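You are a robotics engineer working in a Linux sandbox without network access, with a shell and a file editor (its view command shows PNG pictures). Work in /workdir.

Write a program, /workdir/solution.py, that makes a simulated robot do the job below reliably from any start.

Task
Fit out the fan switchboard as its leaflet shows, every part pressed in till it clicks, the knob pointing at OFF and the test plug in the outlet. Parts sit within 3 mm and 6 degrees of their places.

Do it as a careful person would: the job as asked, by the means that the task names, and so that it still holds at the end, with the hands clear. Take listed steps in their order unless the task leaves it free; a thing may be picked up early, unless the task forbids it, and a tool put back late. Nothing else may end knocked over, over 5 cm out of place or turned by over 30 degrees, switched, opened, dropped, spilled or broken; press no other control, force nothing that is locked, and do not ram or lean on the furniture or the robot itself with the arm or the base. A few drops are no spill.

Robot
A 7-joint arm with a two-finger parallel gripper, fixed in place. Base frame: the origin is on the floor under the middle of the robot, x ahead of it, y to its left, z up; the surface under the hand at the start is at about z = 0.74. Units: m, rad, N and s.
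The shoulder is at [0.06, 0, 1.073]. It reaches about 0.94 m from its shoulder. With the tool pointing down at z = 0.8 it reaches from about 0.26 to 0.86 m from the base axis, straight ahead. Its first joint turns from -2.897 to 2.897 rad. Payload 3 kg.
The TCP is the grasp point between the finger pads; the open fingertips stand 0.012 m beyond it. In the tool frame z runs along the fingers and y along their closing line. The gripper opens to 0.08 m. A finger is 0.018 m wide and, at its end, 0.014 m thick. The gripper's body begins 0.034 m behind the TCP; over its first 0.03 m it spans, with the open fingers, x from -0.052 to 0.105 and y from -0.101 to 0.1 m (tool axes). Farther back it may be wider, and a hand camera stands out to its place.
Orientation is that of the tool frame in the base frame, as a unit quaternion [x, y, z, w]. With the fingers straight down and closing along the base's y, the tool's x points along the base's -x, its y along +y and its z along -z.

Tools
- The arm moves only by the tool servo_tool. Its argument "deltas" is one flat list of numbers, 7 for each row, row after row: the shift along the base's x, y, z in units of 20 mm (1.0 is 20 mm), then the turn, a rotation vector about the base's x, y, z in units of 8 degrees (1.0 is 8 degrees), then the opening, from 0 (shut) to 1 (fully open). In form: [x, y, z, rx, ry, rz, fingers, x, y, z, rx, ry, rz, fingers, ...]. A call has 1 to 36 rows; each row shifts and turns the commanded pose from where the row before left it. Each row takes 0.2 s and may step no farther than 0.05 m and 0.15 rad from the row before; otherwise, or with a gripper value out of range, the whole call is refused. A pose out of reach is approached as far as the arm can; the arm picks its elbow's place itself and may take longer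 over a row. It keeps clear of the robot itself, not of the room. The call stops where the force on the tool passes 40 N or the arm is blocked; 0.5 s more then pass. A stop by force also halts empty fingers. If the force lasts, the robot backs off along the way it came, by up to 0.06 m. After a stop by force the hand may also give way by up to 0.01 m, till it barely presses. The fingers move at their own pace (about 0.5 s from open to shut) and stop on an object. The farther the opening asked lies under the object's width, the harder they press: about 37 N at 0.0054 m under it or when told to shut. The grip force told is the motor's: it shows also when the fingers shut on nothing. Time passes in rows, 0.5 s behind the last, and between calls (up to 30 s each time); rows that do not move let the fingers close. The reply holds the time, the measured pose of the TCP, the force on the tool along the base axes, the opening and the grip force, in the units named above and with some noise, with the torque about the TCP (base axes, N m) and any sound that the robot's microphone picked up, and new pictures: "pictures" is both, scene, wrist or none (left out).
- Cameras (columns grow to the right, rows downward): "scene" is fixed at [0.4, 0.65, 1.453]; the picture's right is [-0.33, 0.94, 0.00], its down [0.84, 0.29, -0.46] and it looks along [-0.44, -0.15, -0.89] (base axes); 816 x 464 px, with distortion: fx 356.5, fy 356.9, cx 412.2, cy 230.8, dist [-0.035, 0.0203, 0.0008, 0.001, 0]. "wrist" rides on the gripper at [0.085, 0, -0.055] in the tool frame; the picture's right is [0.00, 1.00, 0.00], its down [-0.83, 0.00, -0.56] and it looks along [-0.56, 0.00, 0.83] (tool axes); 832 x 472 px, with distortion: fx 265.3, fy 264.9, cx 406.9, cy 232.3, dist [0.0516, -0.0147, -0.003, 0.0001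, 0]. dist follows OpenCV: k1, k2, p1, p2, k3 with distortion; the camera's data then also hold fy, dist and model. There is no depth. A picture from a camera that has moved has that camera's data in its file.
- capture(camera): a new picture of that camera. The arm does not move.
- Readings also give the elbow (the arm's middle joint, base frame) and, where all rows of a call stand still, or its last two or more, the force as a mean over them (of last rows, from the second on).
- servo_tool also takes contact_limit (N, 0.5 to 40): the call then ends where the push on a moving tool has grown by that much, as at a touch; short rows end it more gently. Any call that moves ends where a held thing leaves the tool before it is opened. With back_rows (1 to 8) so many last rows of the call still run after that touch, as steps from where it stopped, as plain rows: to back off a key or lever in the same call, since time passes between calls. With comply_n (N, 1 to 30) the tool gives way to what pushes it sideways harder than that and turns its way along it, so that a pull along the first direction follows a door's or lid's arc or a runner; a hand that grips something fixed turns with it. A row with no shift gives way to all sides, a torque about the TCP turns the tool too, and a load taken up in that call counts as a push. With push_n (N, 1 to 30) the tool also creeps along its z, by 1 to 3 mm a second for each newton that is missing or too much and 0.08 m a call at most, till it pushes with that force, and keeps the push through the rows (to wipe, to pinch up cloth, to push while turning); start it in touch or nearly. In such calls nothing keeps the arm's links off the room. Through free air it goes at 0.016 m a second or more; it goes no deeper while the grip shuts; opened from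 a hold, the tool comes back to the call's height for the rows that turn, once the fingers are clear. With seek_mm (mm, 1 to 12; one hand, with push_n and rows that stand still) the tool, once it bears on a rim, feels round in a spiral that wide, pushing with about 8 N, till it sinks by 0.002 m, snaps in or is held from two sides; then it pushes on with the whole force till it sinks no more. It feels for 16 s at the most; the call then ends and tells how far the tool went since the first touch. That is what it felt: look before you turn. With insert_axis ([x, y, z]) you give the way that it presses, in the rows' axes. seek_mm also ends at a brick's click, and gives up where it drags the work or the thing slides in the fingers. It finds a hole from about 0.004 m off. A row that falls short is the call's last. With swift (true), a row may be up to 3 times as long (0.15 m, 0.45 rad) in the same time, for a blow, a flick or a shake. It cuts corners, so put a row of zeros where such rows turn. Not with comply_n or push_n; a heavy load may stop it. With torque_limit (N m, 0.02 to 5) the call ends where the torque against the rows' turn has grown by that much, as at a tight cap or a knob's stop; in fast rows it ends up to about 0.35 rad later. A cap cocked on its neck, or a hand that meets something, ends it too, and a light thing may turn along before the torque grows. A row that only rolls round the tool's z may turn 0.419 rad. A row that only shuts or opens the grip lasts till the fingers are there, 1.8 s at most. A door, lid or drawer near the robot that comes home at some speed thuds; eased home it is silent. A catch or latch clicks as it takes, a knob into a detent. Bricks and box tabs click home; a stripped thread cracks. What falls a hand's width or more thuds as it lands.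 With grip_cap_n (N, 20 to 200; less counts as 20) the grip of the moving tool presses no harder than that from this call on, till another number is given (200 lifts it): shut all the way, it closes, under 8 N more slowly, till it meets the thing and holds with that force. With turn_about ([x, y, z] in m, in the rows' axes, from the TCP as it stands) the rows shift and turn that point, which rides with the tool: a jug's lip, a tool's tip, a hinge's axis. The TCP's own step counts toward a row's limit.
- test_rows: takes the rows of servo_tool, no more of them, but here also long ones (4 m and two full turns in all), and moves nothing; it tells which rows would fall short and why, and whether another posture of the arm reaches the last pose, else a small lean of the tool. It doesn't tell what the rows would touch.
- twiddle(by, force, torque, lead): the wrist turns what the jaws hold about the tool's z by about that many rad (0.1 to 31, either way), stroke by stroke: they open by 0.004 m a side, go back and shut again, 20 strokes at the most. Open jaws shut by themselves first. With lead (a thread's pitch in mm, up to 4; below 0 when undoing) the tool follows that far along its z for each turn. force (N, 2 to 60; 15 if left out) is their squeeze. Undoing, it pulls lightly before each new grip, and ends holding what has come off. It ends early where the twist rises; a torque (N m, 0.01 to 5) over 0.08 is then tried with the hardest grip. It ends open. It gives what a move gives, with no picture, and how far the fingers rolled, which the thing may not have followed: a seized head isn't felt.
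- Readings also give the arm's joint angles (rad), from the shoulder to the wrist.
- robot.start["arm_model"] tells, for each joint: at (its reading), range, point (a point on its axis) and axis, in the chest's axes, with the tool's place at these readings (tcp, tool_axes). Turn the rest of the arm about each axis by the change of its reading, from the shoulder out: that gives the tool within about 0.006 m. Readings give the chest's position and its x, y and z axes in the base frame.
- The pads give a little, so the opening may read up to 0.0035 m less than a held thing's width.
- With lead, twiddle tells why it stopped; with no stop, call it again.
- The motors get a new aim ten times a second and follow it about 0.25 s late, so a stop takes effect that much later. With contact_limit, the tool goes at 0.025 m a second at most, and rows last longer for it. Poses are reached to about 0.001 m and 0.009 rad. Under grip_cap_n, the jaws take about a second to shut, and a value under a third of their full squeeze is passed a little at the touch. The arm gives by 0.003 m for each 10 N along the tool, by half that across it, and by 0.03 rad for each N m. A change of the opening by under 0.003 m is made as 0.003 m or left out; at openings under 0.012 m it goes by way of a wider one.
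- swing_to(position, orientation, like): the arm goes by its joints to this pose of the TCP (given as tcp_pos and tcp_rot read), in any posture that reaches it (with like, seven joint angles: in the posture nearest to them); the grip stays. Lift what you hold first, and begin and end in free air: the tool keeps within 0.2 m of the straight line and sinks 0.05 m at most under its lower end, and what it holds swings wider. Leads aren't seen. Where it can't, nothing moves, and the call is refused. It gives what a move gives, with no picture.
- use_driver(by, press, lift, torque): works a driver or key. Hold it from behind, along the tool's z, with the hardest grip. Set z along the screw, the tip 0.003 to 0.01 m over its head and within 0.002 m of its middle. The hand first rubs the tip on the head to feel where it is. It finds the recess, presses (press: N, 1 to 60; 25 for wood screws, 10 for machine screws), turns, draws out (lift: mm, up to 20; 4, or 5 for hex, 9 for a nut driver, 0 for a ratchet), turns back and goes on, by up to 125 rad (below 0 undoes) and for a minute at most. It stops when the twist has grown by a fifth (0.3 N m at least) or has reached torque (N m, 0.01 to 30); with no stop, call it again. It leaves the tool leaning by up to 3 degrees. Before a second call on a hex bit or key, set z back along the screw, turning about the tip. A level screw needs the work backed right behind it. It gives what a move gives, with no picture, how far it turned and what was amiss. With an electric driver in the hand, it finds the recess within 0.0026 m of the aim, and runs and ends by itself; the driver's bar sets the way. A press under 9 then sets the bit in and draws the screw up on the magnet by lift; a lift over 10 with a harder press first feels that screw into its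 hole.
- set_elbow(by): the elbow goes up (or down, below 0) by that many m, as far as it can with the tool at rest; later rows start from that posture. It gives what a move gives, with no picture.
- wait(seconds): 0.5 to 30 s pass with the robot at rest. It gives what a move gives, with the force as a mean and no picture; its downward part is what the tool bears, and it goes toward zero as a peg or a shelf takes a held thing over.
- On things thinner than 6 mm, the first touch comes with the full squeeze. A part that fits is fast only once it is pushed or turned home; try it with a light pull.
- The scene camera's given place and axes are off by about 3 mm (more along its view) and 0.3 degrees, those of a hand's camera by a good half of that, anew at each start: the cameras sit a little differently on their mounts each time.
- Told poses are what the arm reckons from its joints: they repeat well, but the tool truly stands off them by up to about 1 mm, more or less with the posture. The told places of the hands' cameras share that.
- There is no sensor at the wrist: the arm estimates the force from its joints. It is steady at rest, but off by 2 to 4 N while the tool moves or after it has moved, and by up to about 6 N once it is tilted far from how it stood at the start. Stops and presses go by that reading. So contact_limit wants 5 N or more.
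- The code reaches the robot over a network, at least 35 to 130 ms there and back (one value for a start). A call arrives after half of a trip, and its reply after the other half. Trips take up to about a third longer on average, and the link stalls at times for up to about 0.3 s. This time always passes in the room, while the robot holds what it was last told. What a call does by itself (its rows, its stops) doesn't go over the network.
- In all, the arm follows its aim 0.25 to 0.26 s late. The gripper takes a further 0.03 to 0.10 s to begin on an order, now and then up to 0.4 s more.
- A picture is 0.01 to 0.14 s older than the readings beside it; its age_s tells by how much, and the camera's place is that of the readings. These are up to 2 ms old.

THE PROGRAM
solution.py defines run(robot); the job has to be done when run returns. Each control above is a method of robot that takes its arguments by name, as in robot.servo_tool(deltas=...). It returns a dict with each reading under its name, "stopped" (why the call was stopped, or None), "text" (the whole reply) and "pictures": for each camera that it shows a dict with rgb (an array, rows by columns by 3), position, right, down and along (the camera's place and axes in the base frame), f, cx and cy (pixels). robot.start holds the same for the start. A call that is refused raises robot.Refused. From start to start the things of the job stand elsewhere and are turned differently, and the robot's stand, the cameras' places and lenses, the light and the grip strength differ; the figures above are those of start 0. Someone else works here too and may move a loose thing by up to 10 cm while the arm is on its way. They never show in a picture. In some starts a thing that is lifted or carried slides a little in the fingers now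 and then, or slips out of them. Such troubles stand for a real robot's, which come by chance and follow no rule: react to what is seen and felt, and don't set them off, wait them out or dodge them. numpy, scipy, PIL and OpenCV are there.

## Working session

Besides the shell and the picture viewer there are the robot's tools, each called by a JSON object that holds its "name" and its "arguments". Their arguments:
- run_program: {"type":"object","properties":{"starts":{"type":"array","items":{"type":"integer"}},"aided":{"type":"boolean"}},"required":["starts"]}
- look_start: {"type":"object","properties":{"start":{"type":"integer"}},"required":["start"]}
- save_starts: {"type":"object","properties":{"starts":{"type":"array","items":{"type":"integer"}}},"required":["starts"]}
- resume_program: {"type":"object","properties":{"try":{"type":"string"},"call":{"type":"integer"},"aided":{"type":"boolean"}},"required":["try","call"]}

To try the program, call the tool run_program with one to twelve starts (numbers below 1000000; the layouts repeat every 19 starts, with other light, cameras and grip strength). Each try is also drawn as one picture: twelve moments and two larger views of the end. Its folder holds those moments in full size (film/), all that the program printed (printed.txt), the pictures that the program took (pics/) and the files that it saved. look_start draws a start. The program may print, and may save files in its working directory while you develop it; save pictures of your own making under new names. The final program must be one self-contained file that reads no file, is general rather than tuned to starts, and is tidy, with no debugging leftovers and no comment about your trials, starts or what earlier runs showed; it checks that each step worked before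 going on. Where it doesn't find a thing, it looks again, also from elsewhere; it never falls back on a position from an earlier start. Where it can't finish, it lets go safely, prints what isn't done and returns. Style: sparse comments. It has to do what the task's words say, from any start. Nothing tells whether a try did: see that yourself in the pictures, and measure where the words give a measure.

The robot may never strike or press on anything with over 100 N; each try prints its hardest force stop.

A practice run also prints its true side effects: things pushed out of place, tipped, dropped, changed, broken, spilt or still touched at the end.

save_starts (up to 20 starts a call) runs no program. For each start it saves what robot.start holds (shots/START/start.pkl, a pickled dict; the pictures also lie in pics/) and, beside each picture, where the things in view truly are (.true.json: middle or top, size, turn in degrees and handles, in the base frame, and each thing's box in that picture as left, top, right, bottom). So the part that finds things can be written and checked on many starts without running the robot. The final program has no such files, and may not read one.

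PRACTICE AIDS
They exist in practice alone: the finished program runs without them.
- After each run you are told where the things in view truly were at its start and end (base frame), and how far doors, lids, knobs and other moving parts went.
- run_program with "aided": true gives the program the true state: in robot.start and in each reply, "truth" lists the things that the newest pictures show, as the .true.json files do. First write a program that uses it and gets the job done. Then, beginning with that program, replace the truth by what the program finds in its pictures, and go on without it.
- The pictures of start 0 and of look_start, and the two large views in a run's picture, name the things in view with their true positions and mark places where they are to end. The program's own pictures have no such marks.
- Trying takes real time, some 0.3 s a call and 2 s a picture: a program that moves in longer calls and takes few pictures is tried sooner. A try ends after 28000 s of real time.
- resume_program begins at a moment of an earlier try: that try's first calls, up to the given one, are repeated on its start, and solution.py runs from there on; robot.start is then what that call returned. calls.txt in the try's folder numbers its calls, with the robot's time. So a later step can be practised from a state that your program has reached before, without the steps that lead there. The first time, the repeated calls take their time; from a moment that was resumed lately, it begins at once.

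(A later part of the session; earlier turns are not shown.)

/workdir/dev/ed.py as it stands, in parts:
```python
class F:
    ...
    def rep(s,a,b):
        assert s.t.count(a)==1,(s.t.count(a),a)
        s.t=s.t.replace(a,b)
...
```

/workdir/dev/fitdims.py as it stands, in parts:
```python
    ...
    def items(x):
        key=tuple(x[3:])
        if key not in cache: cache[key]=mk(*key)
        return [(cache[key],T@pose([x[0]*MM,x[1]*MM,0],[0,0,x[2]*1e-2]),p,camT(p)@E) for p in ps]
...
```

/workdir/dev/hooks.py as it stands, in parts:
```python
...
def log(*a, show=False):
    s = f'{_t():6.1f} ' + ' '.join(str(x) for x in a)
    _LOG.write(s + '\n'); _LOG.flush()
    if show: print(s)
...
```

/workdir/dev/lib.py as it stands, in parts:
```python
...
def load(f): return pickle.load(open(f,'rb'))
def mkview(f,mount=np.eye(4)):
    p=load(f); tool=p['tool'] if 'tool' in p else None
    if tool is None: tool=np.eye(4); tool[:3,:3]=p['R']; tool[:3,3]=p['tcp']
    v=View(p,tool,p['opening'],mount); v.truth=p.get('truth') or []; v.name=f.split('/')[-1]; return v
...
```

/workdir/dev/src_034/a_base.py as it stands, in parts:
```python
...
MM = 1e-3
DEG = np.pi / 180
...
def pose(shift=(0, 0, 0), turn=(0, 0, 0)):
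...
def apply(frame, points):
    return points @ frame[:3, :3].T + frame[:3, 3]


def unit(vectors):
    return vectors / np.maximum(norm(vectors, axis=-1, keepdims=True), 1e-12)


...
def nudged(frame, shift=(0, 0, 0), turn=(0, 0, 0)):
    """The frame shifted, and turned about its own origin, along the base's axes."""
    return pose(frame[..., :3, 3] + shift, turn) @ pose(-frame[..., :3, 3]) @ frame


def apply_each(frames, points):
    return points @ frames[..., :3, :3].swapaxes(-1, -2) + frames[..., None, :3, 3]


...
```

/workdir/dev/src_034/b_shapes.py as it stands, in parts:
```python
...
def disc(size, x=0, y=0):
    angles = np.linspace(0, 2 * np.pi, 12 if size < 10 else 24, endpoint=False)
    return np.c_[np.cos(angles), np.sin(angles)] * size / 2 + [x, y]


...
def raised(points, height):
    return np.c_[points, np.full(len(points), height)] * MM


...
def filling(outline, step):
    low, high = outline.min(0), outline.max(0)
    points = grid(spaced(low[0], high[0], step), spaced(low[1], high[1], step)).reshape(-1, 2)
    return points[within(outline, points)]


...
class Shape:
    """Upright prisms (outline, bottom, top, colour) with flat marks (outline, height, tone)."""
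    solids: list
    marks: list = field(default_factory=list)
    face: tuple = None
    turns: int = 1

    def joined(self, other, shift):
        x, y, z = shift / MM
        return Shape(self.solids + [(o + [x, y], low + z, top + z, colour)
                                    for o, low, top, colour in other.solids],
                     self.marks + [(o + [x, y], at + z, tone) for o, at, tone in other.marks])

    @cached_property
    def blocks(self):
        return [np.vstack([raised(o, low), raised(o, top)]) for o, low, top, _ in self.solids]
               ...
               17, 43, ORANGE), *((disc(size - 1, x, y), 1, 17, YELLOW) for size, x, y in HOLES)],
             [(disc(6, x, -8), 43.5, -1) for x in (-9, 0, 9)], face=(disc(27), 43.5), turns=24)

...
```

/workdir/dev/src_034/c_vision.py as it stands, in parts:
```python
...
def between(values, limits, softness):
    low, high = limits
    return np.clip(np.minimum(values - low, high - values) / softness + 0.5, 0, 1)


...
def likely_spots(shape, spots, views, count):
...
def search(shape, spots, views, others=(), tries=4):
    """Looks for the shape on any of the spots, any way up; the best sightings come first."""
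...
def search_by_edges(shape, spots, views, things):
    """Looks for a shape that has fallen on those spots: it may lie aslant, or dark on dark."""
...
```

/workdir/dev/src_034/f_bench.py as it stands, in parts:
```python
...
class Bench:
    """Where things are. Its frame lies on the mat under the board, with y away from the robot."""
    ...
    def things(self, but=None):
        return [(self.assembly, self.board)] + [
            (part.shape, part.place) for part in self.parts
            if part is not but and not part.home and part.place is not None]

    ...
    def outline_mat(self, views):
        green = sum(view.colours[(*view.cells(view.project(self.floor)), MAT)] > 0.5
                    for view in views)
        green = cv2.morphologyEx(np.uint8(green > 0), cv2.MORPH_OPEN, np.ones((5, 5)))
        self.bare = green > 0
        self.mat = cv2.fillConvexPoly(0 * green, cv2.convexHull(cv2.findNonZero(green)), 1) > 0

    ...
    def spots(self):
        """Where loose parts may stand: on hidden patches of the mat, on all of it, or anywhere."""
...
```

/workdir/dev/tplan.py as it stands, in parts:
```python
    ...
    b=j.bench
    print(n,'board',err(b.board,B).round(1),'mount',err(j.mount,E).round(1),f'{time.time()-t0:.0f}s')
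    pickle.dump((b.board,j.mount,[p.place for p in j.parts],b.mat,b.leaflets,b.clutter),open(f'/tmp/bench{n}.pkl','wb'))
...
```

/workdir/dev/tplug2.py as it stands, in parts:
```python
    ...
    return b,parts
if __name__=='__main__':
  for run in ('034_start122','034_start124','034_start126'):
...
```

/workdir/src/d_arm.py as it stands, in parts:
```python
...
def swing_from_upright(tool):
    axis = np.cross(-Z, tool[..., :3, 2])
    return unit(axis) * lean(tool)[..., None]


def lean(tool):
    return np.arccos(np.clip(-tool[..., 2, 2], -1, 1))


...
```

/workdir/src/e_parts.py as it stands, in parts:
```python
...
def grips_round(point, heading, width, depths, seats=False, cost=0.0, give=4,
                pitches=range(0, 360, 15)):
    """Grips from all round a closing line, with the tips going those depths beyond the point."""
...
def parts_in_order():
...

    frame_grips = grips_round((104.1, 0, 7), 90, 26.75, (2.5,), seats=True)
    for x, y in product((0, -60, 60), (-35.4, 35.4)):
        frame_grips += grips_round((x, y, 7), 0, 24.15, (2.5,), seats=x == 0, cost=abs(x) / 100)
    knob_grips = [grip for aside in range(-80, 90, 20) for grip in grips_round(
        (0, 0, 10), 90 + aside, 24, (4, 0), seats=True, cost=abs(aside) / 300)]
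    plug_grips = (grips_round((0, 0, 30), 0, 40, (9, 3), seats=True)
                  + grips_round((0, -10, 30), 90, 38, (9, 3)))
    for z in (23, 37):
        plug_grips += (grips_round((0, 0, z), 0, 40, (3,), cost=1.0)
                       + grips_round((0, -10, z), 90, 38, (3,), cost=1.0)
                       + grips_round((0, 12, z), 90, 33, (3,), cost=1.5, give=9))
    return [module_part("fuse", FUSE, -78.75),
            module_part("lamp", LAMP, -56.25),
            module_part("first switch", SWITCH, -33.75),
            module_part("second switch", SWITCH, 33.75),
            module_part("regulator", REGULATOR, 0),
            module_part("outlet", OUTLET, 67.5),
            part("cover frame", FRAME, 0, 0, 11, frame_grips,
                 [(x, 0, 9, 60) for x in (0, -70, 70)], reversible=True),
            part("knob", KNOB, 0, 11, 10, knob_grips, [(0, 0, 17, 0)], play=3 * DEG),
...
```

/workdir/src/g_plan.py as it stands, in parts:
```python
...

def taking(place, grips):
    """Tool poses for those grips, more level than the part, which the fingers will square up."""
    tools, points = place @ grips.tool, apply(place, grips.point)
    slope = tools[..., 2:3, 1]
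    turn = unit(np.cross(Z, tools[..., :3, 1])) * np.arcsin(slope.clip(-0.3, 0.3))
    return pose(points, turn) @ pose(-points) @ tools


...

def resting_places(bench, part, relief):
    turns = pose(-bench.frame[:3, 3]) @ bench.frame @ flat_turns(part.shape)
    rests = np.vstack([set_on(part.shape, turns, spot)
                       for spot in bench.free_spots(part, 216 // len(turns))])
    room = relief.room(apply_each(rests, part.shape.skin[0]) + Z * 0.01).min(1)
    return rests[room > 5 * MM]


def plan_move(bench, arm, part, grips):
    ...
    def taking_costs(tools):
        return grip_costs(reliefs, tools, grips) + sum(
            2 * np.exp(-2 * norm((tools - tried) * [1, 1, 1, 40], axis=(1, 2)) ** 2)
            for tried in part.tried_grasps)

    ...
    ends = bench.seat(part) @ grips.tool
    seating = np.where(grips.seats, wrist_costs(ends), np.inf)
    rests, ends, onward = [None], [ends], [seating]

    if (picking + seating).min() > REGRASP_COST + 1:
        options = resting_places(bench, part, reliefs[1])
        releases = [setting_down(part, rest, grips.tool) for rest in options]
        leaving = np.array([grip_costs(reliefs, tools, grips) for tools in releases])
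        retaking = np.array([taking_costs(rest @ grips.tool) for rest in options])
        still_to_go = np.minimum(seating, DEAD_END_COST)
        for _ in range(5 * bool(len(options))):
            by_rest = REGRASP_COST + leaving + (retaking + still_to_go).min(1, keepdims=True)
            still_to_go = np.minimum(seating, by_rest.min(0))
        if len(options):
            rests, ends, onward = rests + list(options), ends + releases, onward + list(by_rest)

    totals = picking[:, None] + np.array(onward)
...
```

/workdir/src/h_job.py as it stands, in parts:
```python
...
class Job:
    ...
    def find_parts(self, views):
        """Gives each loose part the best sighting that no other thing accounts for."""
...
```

View /workdir/v/a.png

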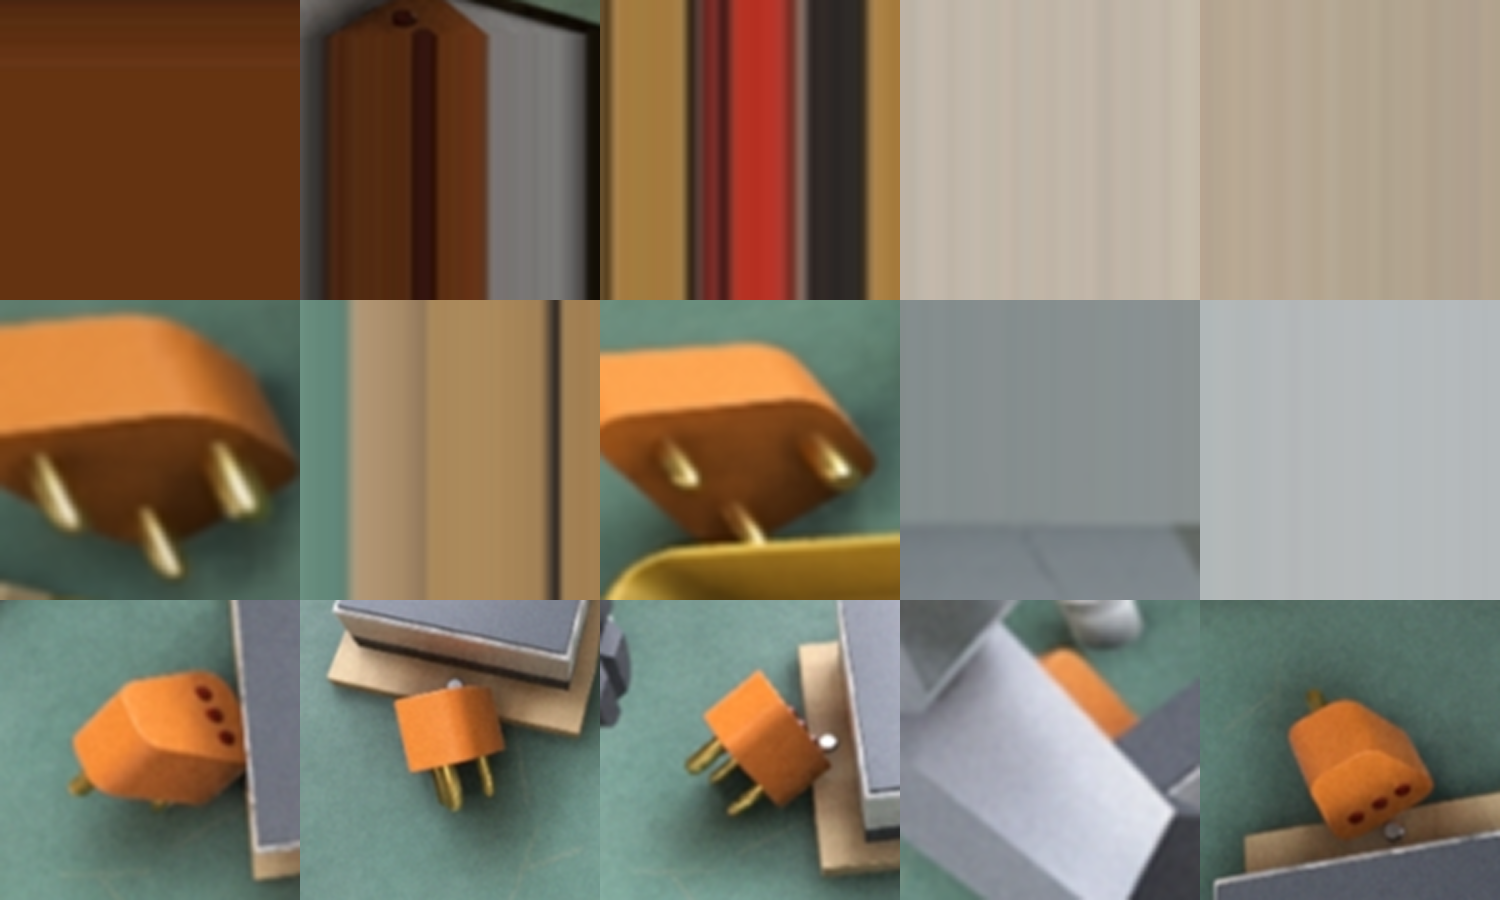

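```bash
cd /workdir && sed -n 1,461p src/c_vision.py
```

```text
# ---------------------------------------------------------------- vision

# Ranges of hue in degrees, of strength and of lightness beside the mat, for each colour.
COLOURS = {MAT: ((112, 190), (0.12, 0.5), (-1.1, 9)),
           BLACK: ((-999, 999), (-1, 0.25), (-9, -0.35)),
           GREY: ((-999, 999), (-1, 0.15), (-0.85, 0.45)),
           WHITE: ((-999, 999), (-1, 0.15), (-0.1, 9)),
           RED: ((-20, 22), (0.18, 9), (-9, 9)),
           ORANGE: ((18, 65), (0.25, 9), (-9, 9)),
           YELLOW: ((50, 102), (0.1, 0.8), (-1.2, 9))}
CHANCE = np.random.default_rng(0)


def between(values, limits, softness):
    low, high = limits
    return np.clip(np.minimum(values - low, high - values) / softness + 0.5, 0, 1)


def round_brush(radius):
    return cv2.getStructuringElement(cv2.MORPH_ELLIPSE, (2 * radius + 1,) * 2)


def sample(image, pixels, method=cv2.INTER_LINEAR):
    pixels = pixels.astype(np.float32)
    return cv2.remap(image, pixels[..., 0], pixels[..., 1], method, borderMode=cv2.BORDER_REPLICATE)


class View:
    """A picture of the hand's camera with the distortion taken out."""

    def __init__(self, picture, tool, opening, mount):
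        self.told = pose(picture["position"], Rotation.from_matrix(
            np.column_stack([picture[k] for k in ("right", "down", "along")])).as_rotvec())
        self.tool, self.mount = tool, mount
        self.lens = np.array([[picture["f"], 0, picture["cx"]],
                              [0, picture.get("fy", picture["f"]), picture["cy"]], [0, 0, 1]])
        rgb = np.asarray(picture["rgb"], np.float32)
        self.size = np.array(rgb.shape[1::-1])
        source = np.dstack(cv2.initUndistortRectifyMap(
            self.lens, np.array(picture.get("dist", [0.0] * 5)), None, self.lens,
            tuple(self.size), cv2.CV_32FC1))
        self.rgb = sample(rgb, source, cv2.INTER_CUBIC).clip(0, 255)
        self.tones = cv2.GaussianBlur(100 * np.log(self.rgb + 40), (0, 0), 0.5)
        self.inside = ((source > 3) & (source < self.size - 4)).all(-1)
        self.inside[-32:] = False
        self.fingers = [apply(tool, block) for block in finger_blocks(opening)]

    @property
    def camera(self):
        return self.told @ self.mount

    @property
    def eye(self):
        return self.camera[:3, 3]

    def pixels(self, seen):
        return (seen / np.maximum(seen[..., 2:], 1e-3)) @ self.lens[:2].T

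    def project(self, points):
        return self.pixels(apply(inv(self.camera), points))

    def cover(self, blocks, margin):
        mask = np.zeros(self.inside.shape, np.uint8)
        for block in blocks:
            outline = self.project(block).clip(-2000, 3000).round().astype(np.int32)
            cv2.fillConvexPoly(mask, cv2.convexHull(outline), 1)
        return cv2.dilate(mask, np.ones((2 * margin + 1,) * 2)) > 0

    @cached_property
    def usable(self):
        usable = self.inside & ~self.cover(self.fingers, 3 if self.mount[:3, 3].any() else 8)
        usable[[0, -1]] = usable[:, [0, -1]] = False
        return usable

    @cached_property
    def colours(self):
        """How well each pixel suits each colour. The green mat sets the white balance."""
        red, green, blue = cv2.split(np.log(cv2.GaussianBlur(self.rgb, (0, 0), 0.8) + 6))
        tints = np.dstack([red - green, blue - green, (red + green + blue) / 3])
        some = tints[self.usable][::11]
        greenness = np.minimum(-some[:, 0], 0.05 - some[:, 1])
        mat = np.median(some[greenness >= np.percentile(greenness, 94)], 0)
        for _ in range(3):
            mat = np.median(some[norm(some[:, :2] - mat[:2], axis=1) < 0.08], 0)
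        warm, cool, lightness = cv2.split(tints - mat - np.float32([0.21, 0.13, 0]))
        hue = (np.arctan2(-cool, warm) / DEG + 90) % 360 - 90
        strength = np.hypot(warm, cool)
        shares = np.dstack([between(hue, hues, 14) * between(strength, strengths, 0.08)
                            * between(lightness, lights, 0.6)
                            for hues, strengths, lights in COLOURS.values()])
        shares[..., 1:] -= shares[..., :1]
        return shares * self.usable[..., None]

    def cells(self, pixels):
        cells = (pixels + 0.5).clip(0, self.size - 1).astype(int)
        return cells[..., 1], cells[..., 0]

    def shows(self, points):
        return self.usable[self.cells(self.project(points))]

    def nearest_edges(self, pixels, across, reach):
        """How far across each point the best edge lies, and how sure it is."""
        steps = np.arange(-reach - 1, reach + 1.01, 0.25)
        line = pixels[:, None] + steps[:, None] * across[:, None]
        along = (across[:, ::-1] * [-1.3, 1.3])[:, None]
        profile = sum(sample(self.tones, line + k * along, cv2.INTER_CUBIC) for k in (-1, 0, 1)) / 3
        slope = norm(profile[:, 4:] - profile[:, :-4], axis=2)
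        before, here, after, steps = slope[:, :-2], slope[:, 1:-1], slope[:, 2:], steps[3:-3]
        merit = ((here >= before) & (here > after)) * np.sqrt(here) * np.exp(
            -0.5 * (steps / (0.6 * reach)) ** 2)
        best = np.arange(len(merit)), merit.argmax(1)
        bend = np.minimum((before - 2 * here + after)[best], -1e-6)
        offset = steps[best[1]] + 0.25 * np.clip((before - after)[best] / bend / 2, -0.5, 0.5)
        return offset, (merit[best] > 0) * np.clip((here[best] - 2) / 10, 0, 1)


def visible_edges(shape, place, view, others):
    points, along, first, second = shape.edges
    eye = apply(inv(place), view.eye)
    sight = unit(eye - points)
    facing, other_facing = (sight * first).sum(1), (sight * second).sum(1)
    rounded = ((first * second).sum(1) > 0.8) & (along[:, 2] != 0)
    seen = np.where(rounded, facing * other_facing < 0, np.maximum(facing, other_facing) > 0)
    seen &= view.shows(apply(place, points))
    for thing, where in [(shape, place), *others]:
        seen[seen] = ~thing.hides(apply(inv(where) @ place, points[seen]),
                                  apply(inv(where), view.eye))
    return points[seen], along[seen]


def match_edges(shape, views, model, spread, others=(), reaches=(4, 3, 2, 1.5, 1.2)):
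    """Finds the amounts for which model(amounts), a place and a camera mount, fits the edges.

    Also tells what share of the edges in view were found."""
    amounts, agreement = np.zeros(len(spread)), 0.0
    for reach in reaches:
        probes = np.vstack([0 * spread, np.diag(spread) / 100])
        placings = [model(amounts + probe) for probe in probes]
        misses, slopes, weights = [], [], []
        for view in views:
            points, along = visible_edges(shape, placings[0][0], view, others)
            if not len(points):
                continue
            frames = [inv(view.told @ mount) @ place for place, mount in placings]
            pixels = np.array([view.pixels(apply(frame, points)) for frame in frames])
            along = unit(view.pixels(apply(frames[0], points + along * 1e-4)) - pixels[0])
            across = along[:, ::-1] * [-1, 1]
            miss, weight = view.nearest_edges(pixels[0], across, reach)
            misses.append(miss)
            weights.append(weight)
            slopes.append(100 * ((pixels[1:] - pixels[0]) * across).sum(2).T)
        if sum(map(len, misses)) < 15:
            return amounts, 0.0
        miss, slope, sure = map(np.concatenate, (misses, slopes, weights))
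        step = np.zeros(len(spread))
        for _ in range(5):
            weighted = slope.T * sure / (1 + ((miss - slope @ step) / (0.3 * reach)) ** 2)
            step = np.linalg.solve(weighted @ slope + np.eye(len(step)),
                                   weighted @ miss - amounts / spread)
        amounts = amounts + step * spread
        agreement = np.mean((sure > 0.2) & (np.abs(miss - slope @ step) < 0.6))
    return amounts, agreement


def leeway(shift, turn):
    return np.r_[np.broadcast_to(shift, 3) * MM, np.broadcast_to(turn, 3) * DEG]


def displaced(place, amounts, about):
    return about @ pose(amounts[..., :3], amounts[..., 3:]) @ inv(about) @ place


def fit(shape, place, views, spread, others=(), tool=None, **options):
    """The place, within about that spread, at which the shape's edges fit the views.

    The spread is along the base's axes, or along those of the tool that holds the shape."""
    about = pose(apply(place, shape.middle)) if tool is None else tool
    amounts, agreement = match_edges(
        shape, views, lambda a: (displaced(place, a, about), views[0].mount), spread, others,
        **options)
    return displaced(place, amounts, about), agreement


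def seen_at(shape, places, points, view):
    """For each place: the line of sight in the shape's frame, and the pixels of its points."""
    frames = (inv(view.camera) @ places)[:, :3]
    sight = np.einsum("ni,nij->nj", unit(frames @ np.r_[shape.middle, 1]), frames[..., :3])
    image = np.float32(view.lens @ frames) @ np.float32(np.c_[points, np.ones(len(points))].T)
    return sight, (image[:, :2] / np.maximum(image[:, 2:], 1e-3)).transpose(0, 2, 1)


def colour_match(shape, places, views, every=1):
    """For each place: how much of the shape's skin shows its colour, and how much is in view."""
    points, normals, colours = (part[::every] for part in shape.skin)
    match, area = np.zeros((2, len(places)))
    for view in views:
        sight, pixels = seen_at(shape, places, points, view)
        facing, cells = np.maximum(-sight @ normals.T, 0), view.cells(pixels)
        match += (facing * view.colours[(*cells, colours)]).sum(1)
        area += (facing * view.usable[cells]).sum(1)
    return match, area


def by_colour(shape, views, every=1):
    return lambda places: colour_match(shape, places, views, every)[0]


def strange_edges(view, things):
    """The edges that those things don't account for, as complex numbers of twice their angle."""
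    grey = cv2.GaussianBlur(view.tones.mean(2), (0, 0), 0.6)
    along = 1j * cv2.Sobel(grey, -1, 1, 0) - cv2.Sobel(grey, -1, 0, 1)
    known = np.zeros(grey.shape, np.uint8)
    for shape, place in things:
        known[view.cells(view.project(apply(place, visible_edges(shape, place, view, ())[0])))] = 1
    strange = view.usable & (cv2.dilate(known, round_brush(2)) == 0)
    return gaussian_filter(strange * along ** 2 / (np.abs(along) ** 2 + 200), 2)


def by_edges(shape, views, things=()):
    """A measure of how well the shape suits the strange edges. The first thing is the board."""
    points, along, first, second = shape.edges[:, ::3]
    sharp = (first * second).sum(1) < 0.8
    pictures = [strange_edges(view, things) for view in views]

    def measure(places):
        match = 0.2 * by_colour(shape, views, 3)(places)
        outside = True
        if things:
            on_board = apply_each(inv(things[0][1]) @ places, points)
            beside = (np.abs(on_board[..., :2]) > BOARD.corners[0, :2]).any(2)
            outside = beside | (on_board[..., 2] > 0)
        for view, picture in zip(views, pictures):
            sight, pixels = seen_at(shape, places, points, view)
            one, other = sight @ first.T < 0, sight @ second.T < 0
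            way = (seen_at(shape, places, points + along * MM, view)[1] - pixels) @ [1, 1j]
            suits = (picture[view.cells(pixels)] * way.conj() / (way + 1e-9)).real
            match += (suits * (outside & np.where(sharp, one | other, one ^ other))).sum(1)
        return match
    return measure


def colour_around(shape, middles, views):
    """How much the shape's main colour goes on outside it."""
    ring = raised(disc(2.3 * shape.radius / MM), 0)
    total, count = 0, 1e-6
    for view in views:
        cells = view.cells(view.pixels(apply(inv(view.camera), middles)[:, None] + ring))
        total = total + view.colours[(*cells, shape.solids[0][3])].clip(0).sum(1)
        count = count + view.usable[cells].sum(1)
    return total / count


def jolted(shape, places, amounts, tool):
    pivots = pose(places[:, :3] @ np.r_[shape.middle, 1])[:, None] if tool is None else tool
    return displaced(places[:, None], amounts, pivots)


def climb(shape, places, measure, spread, tool=None, brood=20):
    """Moves each place by trial to where the measure is higher."""
    for shrink in 0.72 ** np.arange(6):
        amounts = CHANCE.normal(size=(len(places), brood, 6)) * spread * shrink
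        amounts *= CHANCE.random(amounts.shape) < 0.6
        amounts[:, 0] = 0
        trials = jolted(shape, places, amounts, tool)
        best = measure(trials.reshape(-1, 4, 4)).reshape(-1, brood).argmax(1)
        places = trials[np.arange(len(places)), best]
    return places


def best_around(shape, places, measure, spread, tool, count):
    amounts = CHANCE.normal(size=(len(places), 400, 6)) * spread
    places = jolted(shape, np.array(places), amounts, tool).reshape(-1, 4, 4)
    places = climb(shape, places[np.argsort(-measure(places))[:12]], measure, spread / 3, tool)
    return distinct(places[np.argsort(-measure(places))],
                    lambda a, b: shape.apart(a, b) < 1.5 * MM, count)


def read_marks(shape, place, views, others=()):
    """The place turned about its z to suit the marks on its face, and how well they suit."""
    points, on_face, turns, tones = shape.pattern
    marked = apply(place, points.reshape(-1, 3)[on_face])
    likeness, weights = np.zeros(shape.turns), 1e-6
    for view in views:
        seen = view.shows(marked)
        for thing, where in [(shape, place), *others]:
            seen &= ~thing.hides(apply(inv(where), marked), apply(inv(where), view.eye))
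        sight = view.eye - marked.mean(0)
        if seen.mean() > 0.8 and unit(sight) @ place[:3, 2] > 0.25:
            green = sample(view.tones[..., 1], view.project(apply(place, points)))
            green.flat[~on_face] = np.median(green.flat[on_face])
            detail = (green - median_filter(green, 17)).flat[on_face][seen]
            limit = np.percentile(np.abs(detail), 95)
            weight = sight @ place[:3, 2] / norm(sight) ** 3
            expected = unit(tones[:, seen] - tones[:, seen].mean(1, keepdims=True))
            likeness += weight * expected @ unit(detail.clip(-limit, limit))
            weights += weight
    return place @ turns[likeness.argmax()], likeness.max() / weights


def along_pointer(place, view):
    """The knob's place, turned a little so that its y runs along the red pointer."""
    points = raised(filling(box(8, 13, 0, 5), 0.25), KNOB.face[1])
    redness = sample(view.tones, view.project(apply(place, points))[None])[0] @ [1, -1.5, 0.5]
    redness -= np.median(redness)
    weights = np.clip(redness / (np.percentile(redness, 93) + 1e-6) - 0.4, 1e-9, 0.2)
    (xx, xy), (_, yy) = np.cov(points[:, :2].T, aweights=weights)
    return place @ pose(turn=Z * np.arctan2(-2 * xy, yy - xx) / 2)


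def end_dividers(board, views):
    """How clearly a divider shows near each end of the empty board; only the fuse's end has one."""
    across = np.add.outer([-67.5, 67.5], [-3.5, 0, 3.5]).ravel()
    points = apply(board, grid(across, spaced(-15, 15, 2), [0])[:, :, 0] * MM)
    ridges = np.zeros(2)
    for view in views:
        green = sample(view.tones[..., 1], view.project(points)).reshape(2, 3, -1)
        seen = view.shows(points).reshape(2, 3, -1).all(1)
        ridges += ((green[:, 1] - np.maximum(green[:, 0], green[:, 2])) * seen).mean(1)
    return ridges


@dataclass
class Sighting:
    place: np.ndarray
    edges: float
    colour: float
    marks: float

    @property
    def merit(self):
        return self.edges + self.colour + 0.4 * (self.marks - 0.3) * (self.marks != 0)


def settle(shape, place, views, spread, others=(), tool=None):
    """Fits the shape from a nearby place and tells how well it suits."""
    place, _ = fit(shape, place, views, spread, others, tool)
    marks = 0.0
    if tool is None and shape.face:
        place, marks = read_marks(shape, place, views, others)
    place, edges = fit(shape, place, views, spread / 2, others, tool, reaches=(2, 1.5, 1.2))
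    if shape is KNOB and marks > 0.4:
        place = along_pointer(place, views[0])
    match, area = colour_match(shape, place[None], views)
    in_view = sum(view.shows(apply(place, shape.corners)).mean() for view in views)
    colour = max(match[0], 0) / (area[0] + 3) * min(4 * in_view / len(views), 1)
    return Sighting(place, edges, colour, marks)


def track(shape, places, views, likely, possible, others=(), tool=None):
    """Finds the shape again, within the likely spread of the first place if it can.

    A later place has to suit better, and one within the possible spread clearly better."""
    def judged(start, spread, doubt):
        sighting = settle(shape, start, views, spread, others, tool)
        explained = sighting.edges * len(visible_edges(shape, sighting.place, views[0], others)[0])
        sunk = max(TABLE - 3 * MM - apply(sighting.place, shape.corners)[:, 2].min(), 0)
        worth = sighting.merit - 0.4 * sighting.colour + 0.25 * np.log1p(explained)
        return worth - doubt - sunk / (5 * MM), sighting

    edges, colour = by_edges(shape, views), by_colour(shape, views)
    near = [*places, *best_around(shape, places[:1], edges, likely, tool, 1)]
    options = [judged(start, likely, 0.04 * rank) for rank, start in enumerate(near)]
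    best = max(options, key=itemgetter(0))[1]
    for _ in range(3):
        far = [best.place, *best_around(shape, [*places, best.place], edges, possible, tool, 3),
               *climb(shape, np.array([places[0], *[best.place] * 2]), colour, possible, tool)]
        options += [judged(start, possible, 0.15) for start in far]
        best = max(options, key=itemgetter(0))[1]
        if best.edges > 0.7:
            break
    return best


def best_views(views, points, count):
    def worth(view):
        sight = view.eye - points.mean(0)
        return view.shows(points).mean() ** 2 * sight[2] / norm(sight) ** 2
    return sorted(views, key=worth, reverse=True)[:count]


def distinct(items, same, count):
    kept = []
    for item in items:
        if len(kept) < count and not any(same(item, other) for other in kept):
            kept.append(item)
    return kept


def ways_up(shape):
    """The turns that put each side down on which the shape may lie; upright comes first."""
    sides = pose(turn=np.array([0 * X, X, -X, Y, -Y, 2 * X]) * np.pi / 2)
    return sides[:1] if shape.radius > 0.1 else sides


def set_on(shape, turns, spots):
    """Places with those turns at which the shape stands on the spots."""
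    places = turns.copy()
    places[:, :3, 3] = spots - turns[:, :3, :3] @ shape.middle * [1, 1, 0]
    places[:, 2, 3] -= (turns[:, 2, :3] @ shape.corners.T).min(1)
    return places


def strewn(shape, spots):
    sides = ways_up(shape)
    turns = pose(turn=Z * CHANCE.uniform(0, 2 * np.pi, (len(spots), 1)))
    return set_on(shape, turns @ sides[CHANCE.integers(-8, len(sides), len(spots)).clip(0)], spots)


def likely_spots(shape, spots, views, count):
    places = strewn(shape, spots)
    picks = np.arange(len(spots))
    for apart, keep in ((0.012, 50), (min(1.3 * shape.radius, 0.05), count)):
        if len(picks) < len(spots):
            places[picks] = climb(shape, places[picks], by_colour(shape, views, 4),
                                  leeway([6, 6, 0], [0, 0, 20]))
        middles = places[:, :3] @ np.r_[shape.middle, 1]
        match, area = colour_match(shape, places[picks], views, every=4)
        promise = match / (area + area.max() / 5) - colour_around(shape, middles[picks], views)
        order = np.argsort(-promise)[:500]
        picks = distinct(picks[order[promise[order] > promise.max() - 0.45]],
                         lambda i, j: norm(middles[i] - middles[j]) < apart, keep)
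        picks = np.array(picks)
    return np.c_[middles[picks, :2], spots[picks, 2]]


def flat_turns(shape):
    turns = pose(turn=Z * np.arange(12)[:, None] * 30 * DEG)
    return (turns[:, None] @ ways_up(shape)).reshape(-1, 4, 4)


def search(shape, spots, views, others=(), tries=4):
    """Looks for the shape on any of the spots, any way up; the best sightings come first."""
    step = leeway([4, 4, 2], [5, 5, 12] if len(ways_up(shape)) > 1 else [0, 0, 12])
    found = []
    for spot in likely_spots(shape, spots, views, tries):
        near = best_views(views, spot + shape.corners - shape.middle * [1, 1, 0], 4)
        starts = set_on(shape, flat_turns(shape), spot)
        starts = climb(shape, starts, by_colour(shape, near, 3), step)
        match = colour_match(shape, starts, near)[0]
        starts = starts[np.argsort(-match - 0.1 * np.abs(match) * (starts[:, 2, 2] > 0.9))[:12]]
        rough = [fit(shape, start, near[:3], leeway(3, 6), reaches=(6, 4, 2.5, 1.5))
                 for start in starts]
        rough.sort(key=lambda pair: -pair[1] - 0.1 * pair[0][2, 2])
        found += [settle(shape, start, near, leeway(3, 6), others) for start, _ in rough[:3]]
    return sorted(found, key=lambda sighting: -sighting.merit)


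def search_by_edges(shape, spots, views, things):
    """Looks for a shape that has fallen on those spots: it may lie aslant, or dark on dark."""
    spots = CHANCE.choice(spots, 30000)
    measure = by_edges(shape, best_views(views, spots[:200], 5), things)
    flat, tilts = strewn(shape, spots), pose(turn=CHANCE.normal(size=spots.shape) * [0.6, 0.6, 0])
    places = np.vstack([flat, set_on(shape, tilts @ flat, spots)])
    match = np.concatenate([measure(some) for some in np.split(places, 40)])
    places = climb(shape, places[np.argsort(-match)[:200]], measure, leeway(3, 10))
    places = distinct(places[np.argsort(-measure(places))],
                      lambda a, b: norm((a - b)[:, 2:] * [0.01, 1]) < 4 * MM, 12)
    return [settle(shape, place, best_views(views, apply(place, shape.corners), 4), leeway(3, 6),
                   things) for place in places if place[2, 2] > 0 or shape is not FRAME]
```

```bash
cd /workdir && ls runs | tr '\n' ' ' | tail -c 1500; du -sh runs; df -h /workdir | tail -1; cat > dev/hard.py <<'EOF'
# lists surveys of aided runs, with the current part's sighting and truth
exec(open('/workdir/dev/lib.py').read())
import re
KEY={'fuse':'fuse','lamp':'lamp','first switch':'switch m','second switch':'switch m','regulator':'regulator','outlet':'outlet','cover frame':'frame','knob':'knob','test plug':'plug'}
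SH={p.name:p.shape for p in parts_in_order()}
out=[]
for R in sorted(glob.glob('/workdir/runs/0[2-9]*_start1[0-9][0-9]')):
    try: lines=open(R+'/log.txt').read().splitlines()
    except: continue
    if not glob.glob(R+'/v002.pkl'): continue
    cur=None; views=[]; ins=False; tool=None; mis={}
    for l in lines:
        l=l[6:]
        m=re.match(r' advance (.*) \(',l)
        if m: cur=m[1]
        m=re.match(r'\s+#\d+ n\d+ (\{.*\})? ?\[(.*?)\]',l)
        if m: tool=[float(x) for x in m[2].split()][:3]
        if re.match(' take',l): took=True
        if re.match(' survey',l): views=[]; ins=True; took=False
        if re.match(' (TROUBLE|TUMBLED)',l) and took: mis[cur]=tool
        m=re.match(r'\s+view (\d+)',l)
        if m and ins: views.append(int(m[1]))
        if ins and cur and l.startswith('    '+cur+' '):
            ins=False
            m=re.search(r'\[(.*?)\]',l); v=m and np.array([float(x) for x in m[1].split()])
            try: p=load(R+f'/v{views[-1]+1:03d}.pkl')
            except: continue
            ts={}
            for n in views:
                for t in load(R+f'/v{n:03d}.pkl').get('truth') or []:
                    if KEY[cur] in t['name'] and 'leaflet' not in t['name']: ts[tuple(np.round(t['centre'],2))]=t
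            if not ts: continue
            ts=[(apply(inv(p['board']),np.array(t['centre']))*1000,t.get('tilt',0)) for t in ts.values()]
            ok=False
            if m:
                P=pose(v[:3]*MM,v[3:]*DEG); c=apply(P,SH[cur].middle)*1000; tilt=np.arccos(P[2,2].clip(-1,1))/DEG
                ok=any(norm(c-a)<6 and abs(tilt-b)<12 for a,b in ts)
            out.append(dict(run=R.split('/')[-1],part=cur,views=views,ok=ok,none=not m,truth=ts,mishap=mis.get(cur)))
pickle.dump(out,open('/workdir/dev/surveys.pkl','wb'))
print(len(out),sum(o['ok'] for o in out))
seen={}
for o in out:
    if not o['ok']: seen.setdefault((o['run'],o['part'],tuple((o['truth'][0][0]/8).round()*8),o['truth'][0][1]//10*10),[]).append(('N' if o['none'] else 'W')+str(o['views'][0]))
for k,v in seen.items(): print(k[0],k[1],[int(x) for x in k[2]],k[3],' '.join(v))
EOF
OMP_NUM_THREADS=1 python3 dev/hard.py
```

```text
002_start0 003_start0 004_start0 005_start0 006_start0 007_start0 008_start0 009_start1 009_start2 010_start0 010_start10 010_start3 010_start4 010_start5 010_start6 010_start7 010_start8 010_start9 011_start11 011_start12 011_start13 011_start14 011_start15 011_start16 011_start17 011_start18 011_start7 012_start0 013_start9 014_start9 015_start9 016_start9 017_start0 017_start3 018_start1 018_start2 018_start4 018_start5 019_start10 019_start11 019_start5 019_start6 019_start7 019_start8 020_start12 020_start13 020_start14 020_start15 020_start16 020_start17 020_start18 021_start17 022_start19 022_start20 022_start21 022_start22 022_start23 022_start24 022_start36 022_start37 023_start20 023_start25 023_start26 023_start27 023_start28 023_start29 023_start30 023_start31 024_start100 024_start101 024_start102 024_start103 025_start104 025_start105 025_start106 025_start107 025_start108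 025_start109 025_start110 025_start111 025_start112 025_start113 025_start114 025_start115 026_start116 026_start117 026_start118 026_start119 027_start117 028_start119 029_start117 030_start116 031_start116 031_start117 031_start119 031_start120 032_start38 032_start39 032_start40 032_start41 032_start42 032_start43 033_start38 033_start44 033_start45 033_start46 033_start47 033_start48 034_start121 034_start122 034_start123 034_start124 034_start125 034_start126 035_start122 036_start127 036_start128 036_start129 036_start130 12G	runs
/dev/vda        252G   14G   69G  17% /
401 265
024_start100 fuse [-24, -32, 16] 0 N21 N28 N35 N42 N49 N56 N63 N70 N77
024_start101 second switch [-200, -216, -768] 80 W52 N59 W64 W66 N68 W70 N72 N74 W76 W78 N80 N83 N85 W87 W89 N93 W95 W97 W101 N108
024_start101 second switch [-200, -216, -760] 80 W91
024_start102 fuse [0, 0, 0] 80 N18 N25 N32 N39 W46 N54 N61 N68 N75 N82 N89 N96 N103 N110 N117 N124 N131 N138 N145 N152 W159 N167 N174 W181 N189 N196 N203 N210
026_start116 lamp [-72, 112, -24] 40 W21
026_start116 second switch [24, 88, -16] 80 W56
026_start119 outlet [8, 80, -16] 60 N68 N75 W82 N89 W96 W103 N111 N118 N125 N132 N139 N146 W153 N160
031_start117 test plug [-216, -464, -760] 90 N147 N154 W161 N168 N175 N182 N210 N217 N238 N245 W259
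031_start117 test plug [-208, -464, -760] 90 N189 N196 W224 N231 N252 W266
031_start117 test plug [-208, -464, -768] 90 N203
031_start119 cover frame [-40, 80, 0] 20 W91 W98
031_start119 cover frame [-24, 72, 0] 20 W106
031_start119 cover frame [-24, 80, 0] 10 W115 W122
031_start119 cover frame [-24, 80, 0] 20 W130
031_start119 cover frame [0, 88, 0] 10 W138 W146 W153 W160 W167
034_start124 fuse [-248, 144, -16] 150 W18
034_start126 fuse [264, 64, -24] 80 N34 N41
034_start126 fuse [264, 72, -24] 80 N72
034_start126 cover frame [-24, 88, -16] 20 W132
034_start126 test plug [200, 88, -16] 90 W262
036_start127 test plug [184, 120, -16] 0 W2
036_start128 test plug [-224, -160, -16] 90 W28
036_start128 test plug [-160, -8, -16] 70 W74 N82 N89 W96
036_start129 test plug [256, 296, -24] 90 N55 N62 N69 N76 N83 N90 N97 N104 N111 N118 N125 W132 N140 W147 W154 N162 N169 N176 N183 N190 N197
```

```bash
cd /workdir && cat > /tmp/e3.py <<'EOF'
exec(open('/workdir/dev/ed.py').read())
with F('b_shapes.py') as f:
    f.rep("    turns: int = 1\n", "    turns: int = 1\n    taper: float = 0.0\n")
    f.rep("""             [(disc(6, x, -8), 43.5, -1) for x in (-9, 0, 9)], face=(disc(27), 43.5), turns=24)""",
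          """             [(disc(6, x, -8), 43.5, -1) for x in (-9, 0, 9)], face=(disc(27), 43.5), turns=24,
             taper=14 * DEG)""")
with F('c_vision.py') as f:
    f.rep("""    return sides[:1] if shape.radius > 0.1 else sides""", """    sides[3:5] = sides[3:5] @ pose(turn=np.array([-Z, Z]) * shape.taper)
    return sides[:1] if shape.radius > 0.1 else sides""")
with F('e_parts.py') as f:
    f.between("    for z in (23, 37):", "    return [module_part", """    for z in (24, 30, 36):
        plug_grips += (grips_round((0, 0, z), 0, 40, (3,), cost=1.0) * (z != 30)
                       + grips_round((0, -7, z), 90, 38, (3,), cost=0.8 + abs(z - 30) / 10))
""")
with F('g_plan.py') as f:
    f.between("def taking(place, grips):", "def resting_places", '''def levelling(tools):
    return unit(np.cross(Z, tools[..., :3, 1])) * np.arcsin(tools[..., 2:3, 1].clip(-0.3, 0.3))


def taking(place, grips):
    """Tool poses for those grips, more level than the part, which the fingers will square up."""
    tools, points = place @ grips.tool, apply(place, grips.point)
    return pose(points, levelling(tools)) @ pose(-points) @ tools


def setting_down(part, rest, held):
    """Tool poses that leave the part at rest; it is let go tilted where that spares the hand."""
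    tools = nudged(rest @ held, turn=levelling(rest @ held))
    excess = (lean(tools) - 20 * DEG).clip(0, part.tilt)
    tools = nudged(tools, turn=-unit(swing_from_upright(tools)) * excess[:, None])
    lowest = apply_each(tools @ inv(held), part.shape.corners)[..., 2].min(1)
    return nudged(tools, Z * (apply(rest, part.shape.corners)[:, 2].min() - lowest[:, None]))


''')
    f.rep("taking_costs(rest @ grips.tool) for rest", "taking_costs(taking(rest, grips)) for rest")
EOF
python3 /tmp/e3.py; cat > dev/tfind.py <<'EOF'
# usage: tfind.py run:firstview ... | ok N
exec(open('/workdir/dev/lib.py').read())
S=load('/workdir/dev/surveys.pkl')
def setup(o):
    R='/workdir/runs/'+o['run']+'/'; p=load(R+f"v{o['views'][-1]+1:03d}.pkl")
    vs=[mkview(R+f'v{n:03d}.pkl',p['mount']) for n in o['views']]
    parts=parts_in_order(); st={nm:(place,home) for nm,place,home in p['parts']}
    for q in parts: q.place,q.home=st[q.name]
    b=Bench(p['board'],parts); b.outline_mat(vs)
    part=[q for q in parts if q.name==o['part']][0]; part.home=False
    part.mishap=None if o['mishap'] is None else apply(b.board,np.array(o['mishap'])*MM)
    j=Job.__new__(Job); j.parts=[part]; j.bench=b
    class A: clicked=False
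    j.arm=A()
    return j,part,vs
def judge(o,j,part,place):
    if place is None: return 'NONE'
    P=inv(j.bench.board)@place; c=apply(P,part.shape.middle)*1000; tilt=np.arccos(P[2,2].clip(-1,1))/DEG
    a,t=min(o['truth'],key=lambda x:norm(x[0]-c))
    return f"{'ok   ' if norm(c-a)<6 and abs(tilt-t)<12 else 'WRONG'} off {norm(c-a):.0f} tilt {tilt:.0f}/{t}"
def pick(args):
    if args[0]=='ok':
        c=[o for o in S if o['ok'] and o['mishap'] is not None]; return c[::len(c)//int(args[1])]
    return [o for a in args for o in S if o['run'].replace('start','')==a.split(':')[0] and str(o['views'][0]) in a.split(':')[1].split(',')]
if __name__=='__main__':
    for o in pick(sys.argv[1:]):
        j,part,vs=setup(o); t0=time.time(); j.find_parts(vs)
        print(o['run'],o['views'][0],part.name,judge(o,j,part,part.place),f'{time.time()-t0:.0f}s',flush=True)
EOF
cat > /tmp/hard.txt <<'EOF'
026_116:21,56 026_119:68,82,96,146 031_119:91,115,138 034_124:18 034_126:34,72,132,262 036_127:2 036_128:28,74,82,89,96 036_129:55,132,147 024_100:21 024_102:18
EOF
OMP_NUM_THREADS=1 python3 dev/tfind.py $(cat /tmp/hard.txt)
```

```text
026_start116 21 lamp ok    off 3 tilt 51/49 27s
026_start116 56 second switch ok    off 2 tilt 86/87 26s
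026_start119 68 outlet ok    off 1 tilt 62/62 31s
026_start119 82 outlet ok    off 2 tilt 62/62 32s
026_start119 96 outlet WRONG off 85 tilt 14/62 32s
026_start119 146 outlet NONE 97s
031_start119 91 cover frame ok    off 1 tilt 20/20 44s
031_start119 115 cover frame WRONG off 19 tilt 19/19 43s
031_start119 138 cover frame WRONG off 54 tilt 15/15 41s
034_start124 18 fuse ok    off 2 tilt 156/157 29s
034_start126 34 fuse ok    off 2 tilt 86/87 81s
Still running in the background as job /tmp/bash_jobs.1000/1fa517287629 (pid 9851).
```

```bash
cat /tmp/bash_jobs.1000/1fa517287629/stdout | tail -n +12; ps aux --sort=-%cpu | head -4 | cut -c1-150
```

```text
034_start126 72 fuse NONE 85s
034_start126 132 cover frame WRONG off 76 tilt 27/27 42s
034_start126 262 test plug ok    off 3 tilt 90/90 5s
036_start127 2 test plug ok    off 1 tilt 3/4 7s
036_start128 28 test plug ok    off 1 tilt 89/90 5s
036_start128 74 test plug WRONG off 192 tilt 3/71 96s
036_start128 82 test plug WRONG off 206 tilt 9/71 95s
036_start128 89 test plug WRONG off 15 tilt 15/71 92s
036_start128 96 test plug WRONG off 16 tilt 109/71 5s
036_start129 55 test plug NONE 119s
036_start129 132 test plug NONE 118s
USER       PID %CPU %MEM    VSZ   RSS TTY      STAT START   TIME COMMAND
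root         1  0.4  0.3  67192 14176 ?        S<Ll 06:04   3:10 /process_api --firecracker-init --addr 0.0.0.0:2024 --max-ws-buffer-size 32768 --bloc
```

```bash
cd /workdir && kill -- -$(cat /tmp/bash_jobs.1000/1fa517287629/pid); cat > dev/tf2.py <<'EOF'
__name__='x'
exec(open('/workdir/dev/tfind.py').read())
for o in pick(sys.argv[1:]):
    j,part,vs=setup(o); part.place=None; b=j.bench; things=b.things(); spots=b.spots()[0]
    for shape, place in things[1:]: spots = spots[norm(spots - apply(place, shape.middle), axis=1) > 0.025]
    print(o['run'],o['views'][0],part.name,o['truth'][0][0].round(),len(spots))
    t0=time.time(); ss=search(part.shape,spots,vs,things)
    for s in ss[:2]: print('   search',judge(o,j,part,s.place),f'e{s.edges:.2f} c{s.colour:.2f} m{s.merit:.2f}',f'{time.time()-t0:.0f}s')
    for spot in likely_spots(part.shape,spots,vs,3):
        t0=time.time(); area=spot+raised(filling(disc(24),2),0)
        ss=sorted(search_by_edges(part.shape,area,vs,things),key=lambda s:-s.merit)
        for s in ss[:1]: print('   at',(apply(inv(b.board),spot)*1000).round(),judge(o,j,part,s.place),f'e{s.edges:.2f} c{s.colour:.2f} m{s.merit:.2f}',f'{time.time()-t0:.0f}s',flush=True)
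EOF
(OMP_NUM_THREADS=1 python3 dev/tf2.py 036_128:74,82,89 026_119:96 > /tmp/o1 2>&1 &  OMP_NUM_THREADS=1 python3 dev/tf2.py 034_126:72,34 026_119:146 036_128:96 > /tmp/o2 2>&1; wait); cat /tmp/o1 /tmp/o2
```

```text
036_start128 74 test plug [-157.   -9.  -17.] 4458
   search WRONG off 201 tilt 4/71 e0.21 c0.85 m1.09 5s
   search WRONG off 194 tilt 11/71 e0.27 c0.84 m1.09 5s
   at [-146.   -7.  -40.] ok    off 2 tilt 70/71 e0.79 c0.92 m1.93 22s
   at [-319.  114.  -40.] WRONG off 192 tilt 87/71 e0.29 c0.77 m1.02 23s
   at [140. 128. -39.] WRONG off 330 tilt 144/71 e0.35 c0.43 m0.78 22s
036_start128 82 test plug [-157.   -8.  -18.] 4438
   search WRONG off 15 tilt 9/71 e0.30 c0.79 m1.10 6s
   search WRONG off 10 tilt 3/71 e0.31 c0.74 m1.03 6s
   at [-141.   -1.  -32.] ok    off 1 tilt 71/71 e0.75 c0.92 m1.89 20s
   at [ 18. 281. -40.] WRONG off 346 tilt 106/71 e0.47 c0.64 m1.17 20s
   at [-132.  277.  -39.] WRONG off 294 tilt 103/71 e0.41 c0.53 m0.94 17s
036_start128 89 test plug [-157.   -8.  -16.] 4376
   search WRONG off 17 tilt 9/71 e0.29 c0.76 m1.07 4s
   search WRONG off 17 tilt 19/71 e0.27 c0.72 m0.94 4s
   at [-144.   -7.  -40.] ok    off 2 tilt 70/71 e0.79 c0.92 m1.92 19s
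   at [ 19. 287. -39.] WRONG off 346 tilt 109/71 e0.46 c0.60 m1.05 21s
   at [-133.  271.  -39.] WRONG off 285 tilt 142/71 e0.42 c0.48 m0.90 19s
026_start119 96 outlet [  8.  77. -15.] 4440
   search WRONG off 291 tilt 95/62 e0.47 c0.86 m1.33 5s
   search WRONG off 291 tilt 75/62 e0.25 c0.89 m1.14 5s
   at [ 149. -230.  -39.] WRONG off 344 tilt 146/62 e0.29 c0.62 m0.91 12s
   at [219. 242. -40.] WRONG off 269 tilt 89/62 e0.56 c0.30 m0.86 10s
   at [138. 245. -40.] WRONG off 215 tilt 140/62 e0.49 c0.23 m0.72 15s
034_start126 34 fuse [262.  60. -27.] 4906
   search WRONG off 460 tilt 9/87 e0.38 c0.16 m0.54 4s
   search WRONG off 450 tilt 7/87 e0.37 c0.09 m0.46 4s
   at [-142.  265.  -40.] WRONG off 461 tilt 145/87 e0.41 c0.11 m0.52 10s
   at [ 35. 273. -39.] WRONG off 315 tilt 149/87 e0.38 c0.10 m0.48 12s
   at [157. 280. -40.] WRONG off 250 tilt 138/87 e0.35 c0.04 m0.39 11s
034_start126 72 fuse [261.  68. -27.] 4878
   search WRONG off 697 tilt 10/87 e0.56 c0.44 m1.00 4s
   search WRONG off 699 tilt 94/87 e0.48 c0.51 m0.98 4s
   at [-182.  263.  -40.] WRONG off 474 tilt 127/87 e0.39 c0.12 m0.51 12s
   at [-12. 288. -40.] WRONG off 345 tilt 43/87 e0.48 c0.13 m0.61 11s
   at [-113.  267.  -40.] WRONG off 410 tilt 139/87 e0.38 c0.08 m0.46 9s
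026_start119 146 outlet [  8.  77. -15.] 4452
   search WRONG off 430 tilt 96/62 e0.44 c0.52 m0.95 5s
   search WRONG off 431 tilt 94/62 e0.45 c0.48 m0.93 5s
   at [-151.  250.  -39.] WRONG off 239 tilt 151/62 e0.37 c0.15 m0.53 13s
   at [-405.  227.  -39.] WRONG off 460 tilt 73/62 e0.71 c0.47 m1.19 13s
   at [147. 248. -40.] WRONG off 230 tilt 142/62 e0.48 c0.24 m0.72 11s
036_start128 96 test plug [-157.   -8.  -18.] 4449
   search WRONG off 197 tilt 2/71 e0.29 c0.80 m1.06 4s
   search WRONG off 195 tilt 8/71 e0.27 c0.83 m1.06 4s
   at [-141.   -8.  -39.] ok    off 1 tilt 70/71 e0.79 c0.93 m1.94 21s
   at [-318.  113.  -39.] WRONG off 195 tilt 61/71 e0.34 c0.86 m1.21 20s
   at [-138.  290.  -40.] WRONG off 300 tilt 122/71 e0.41 c0.51 m0.92 22s
```

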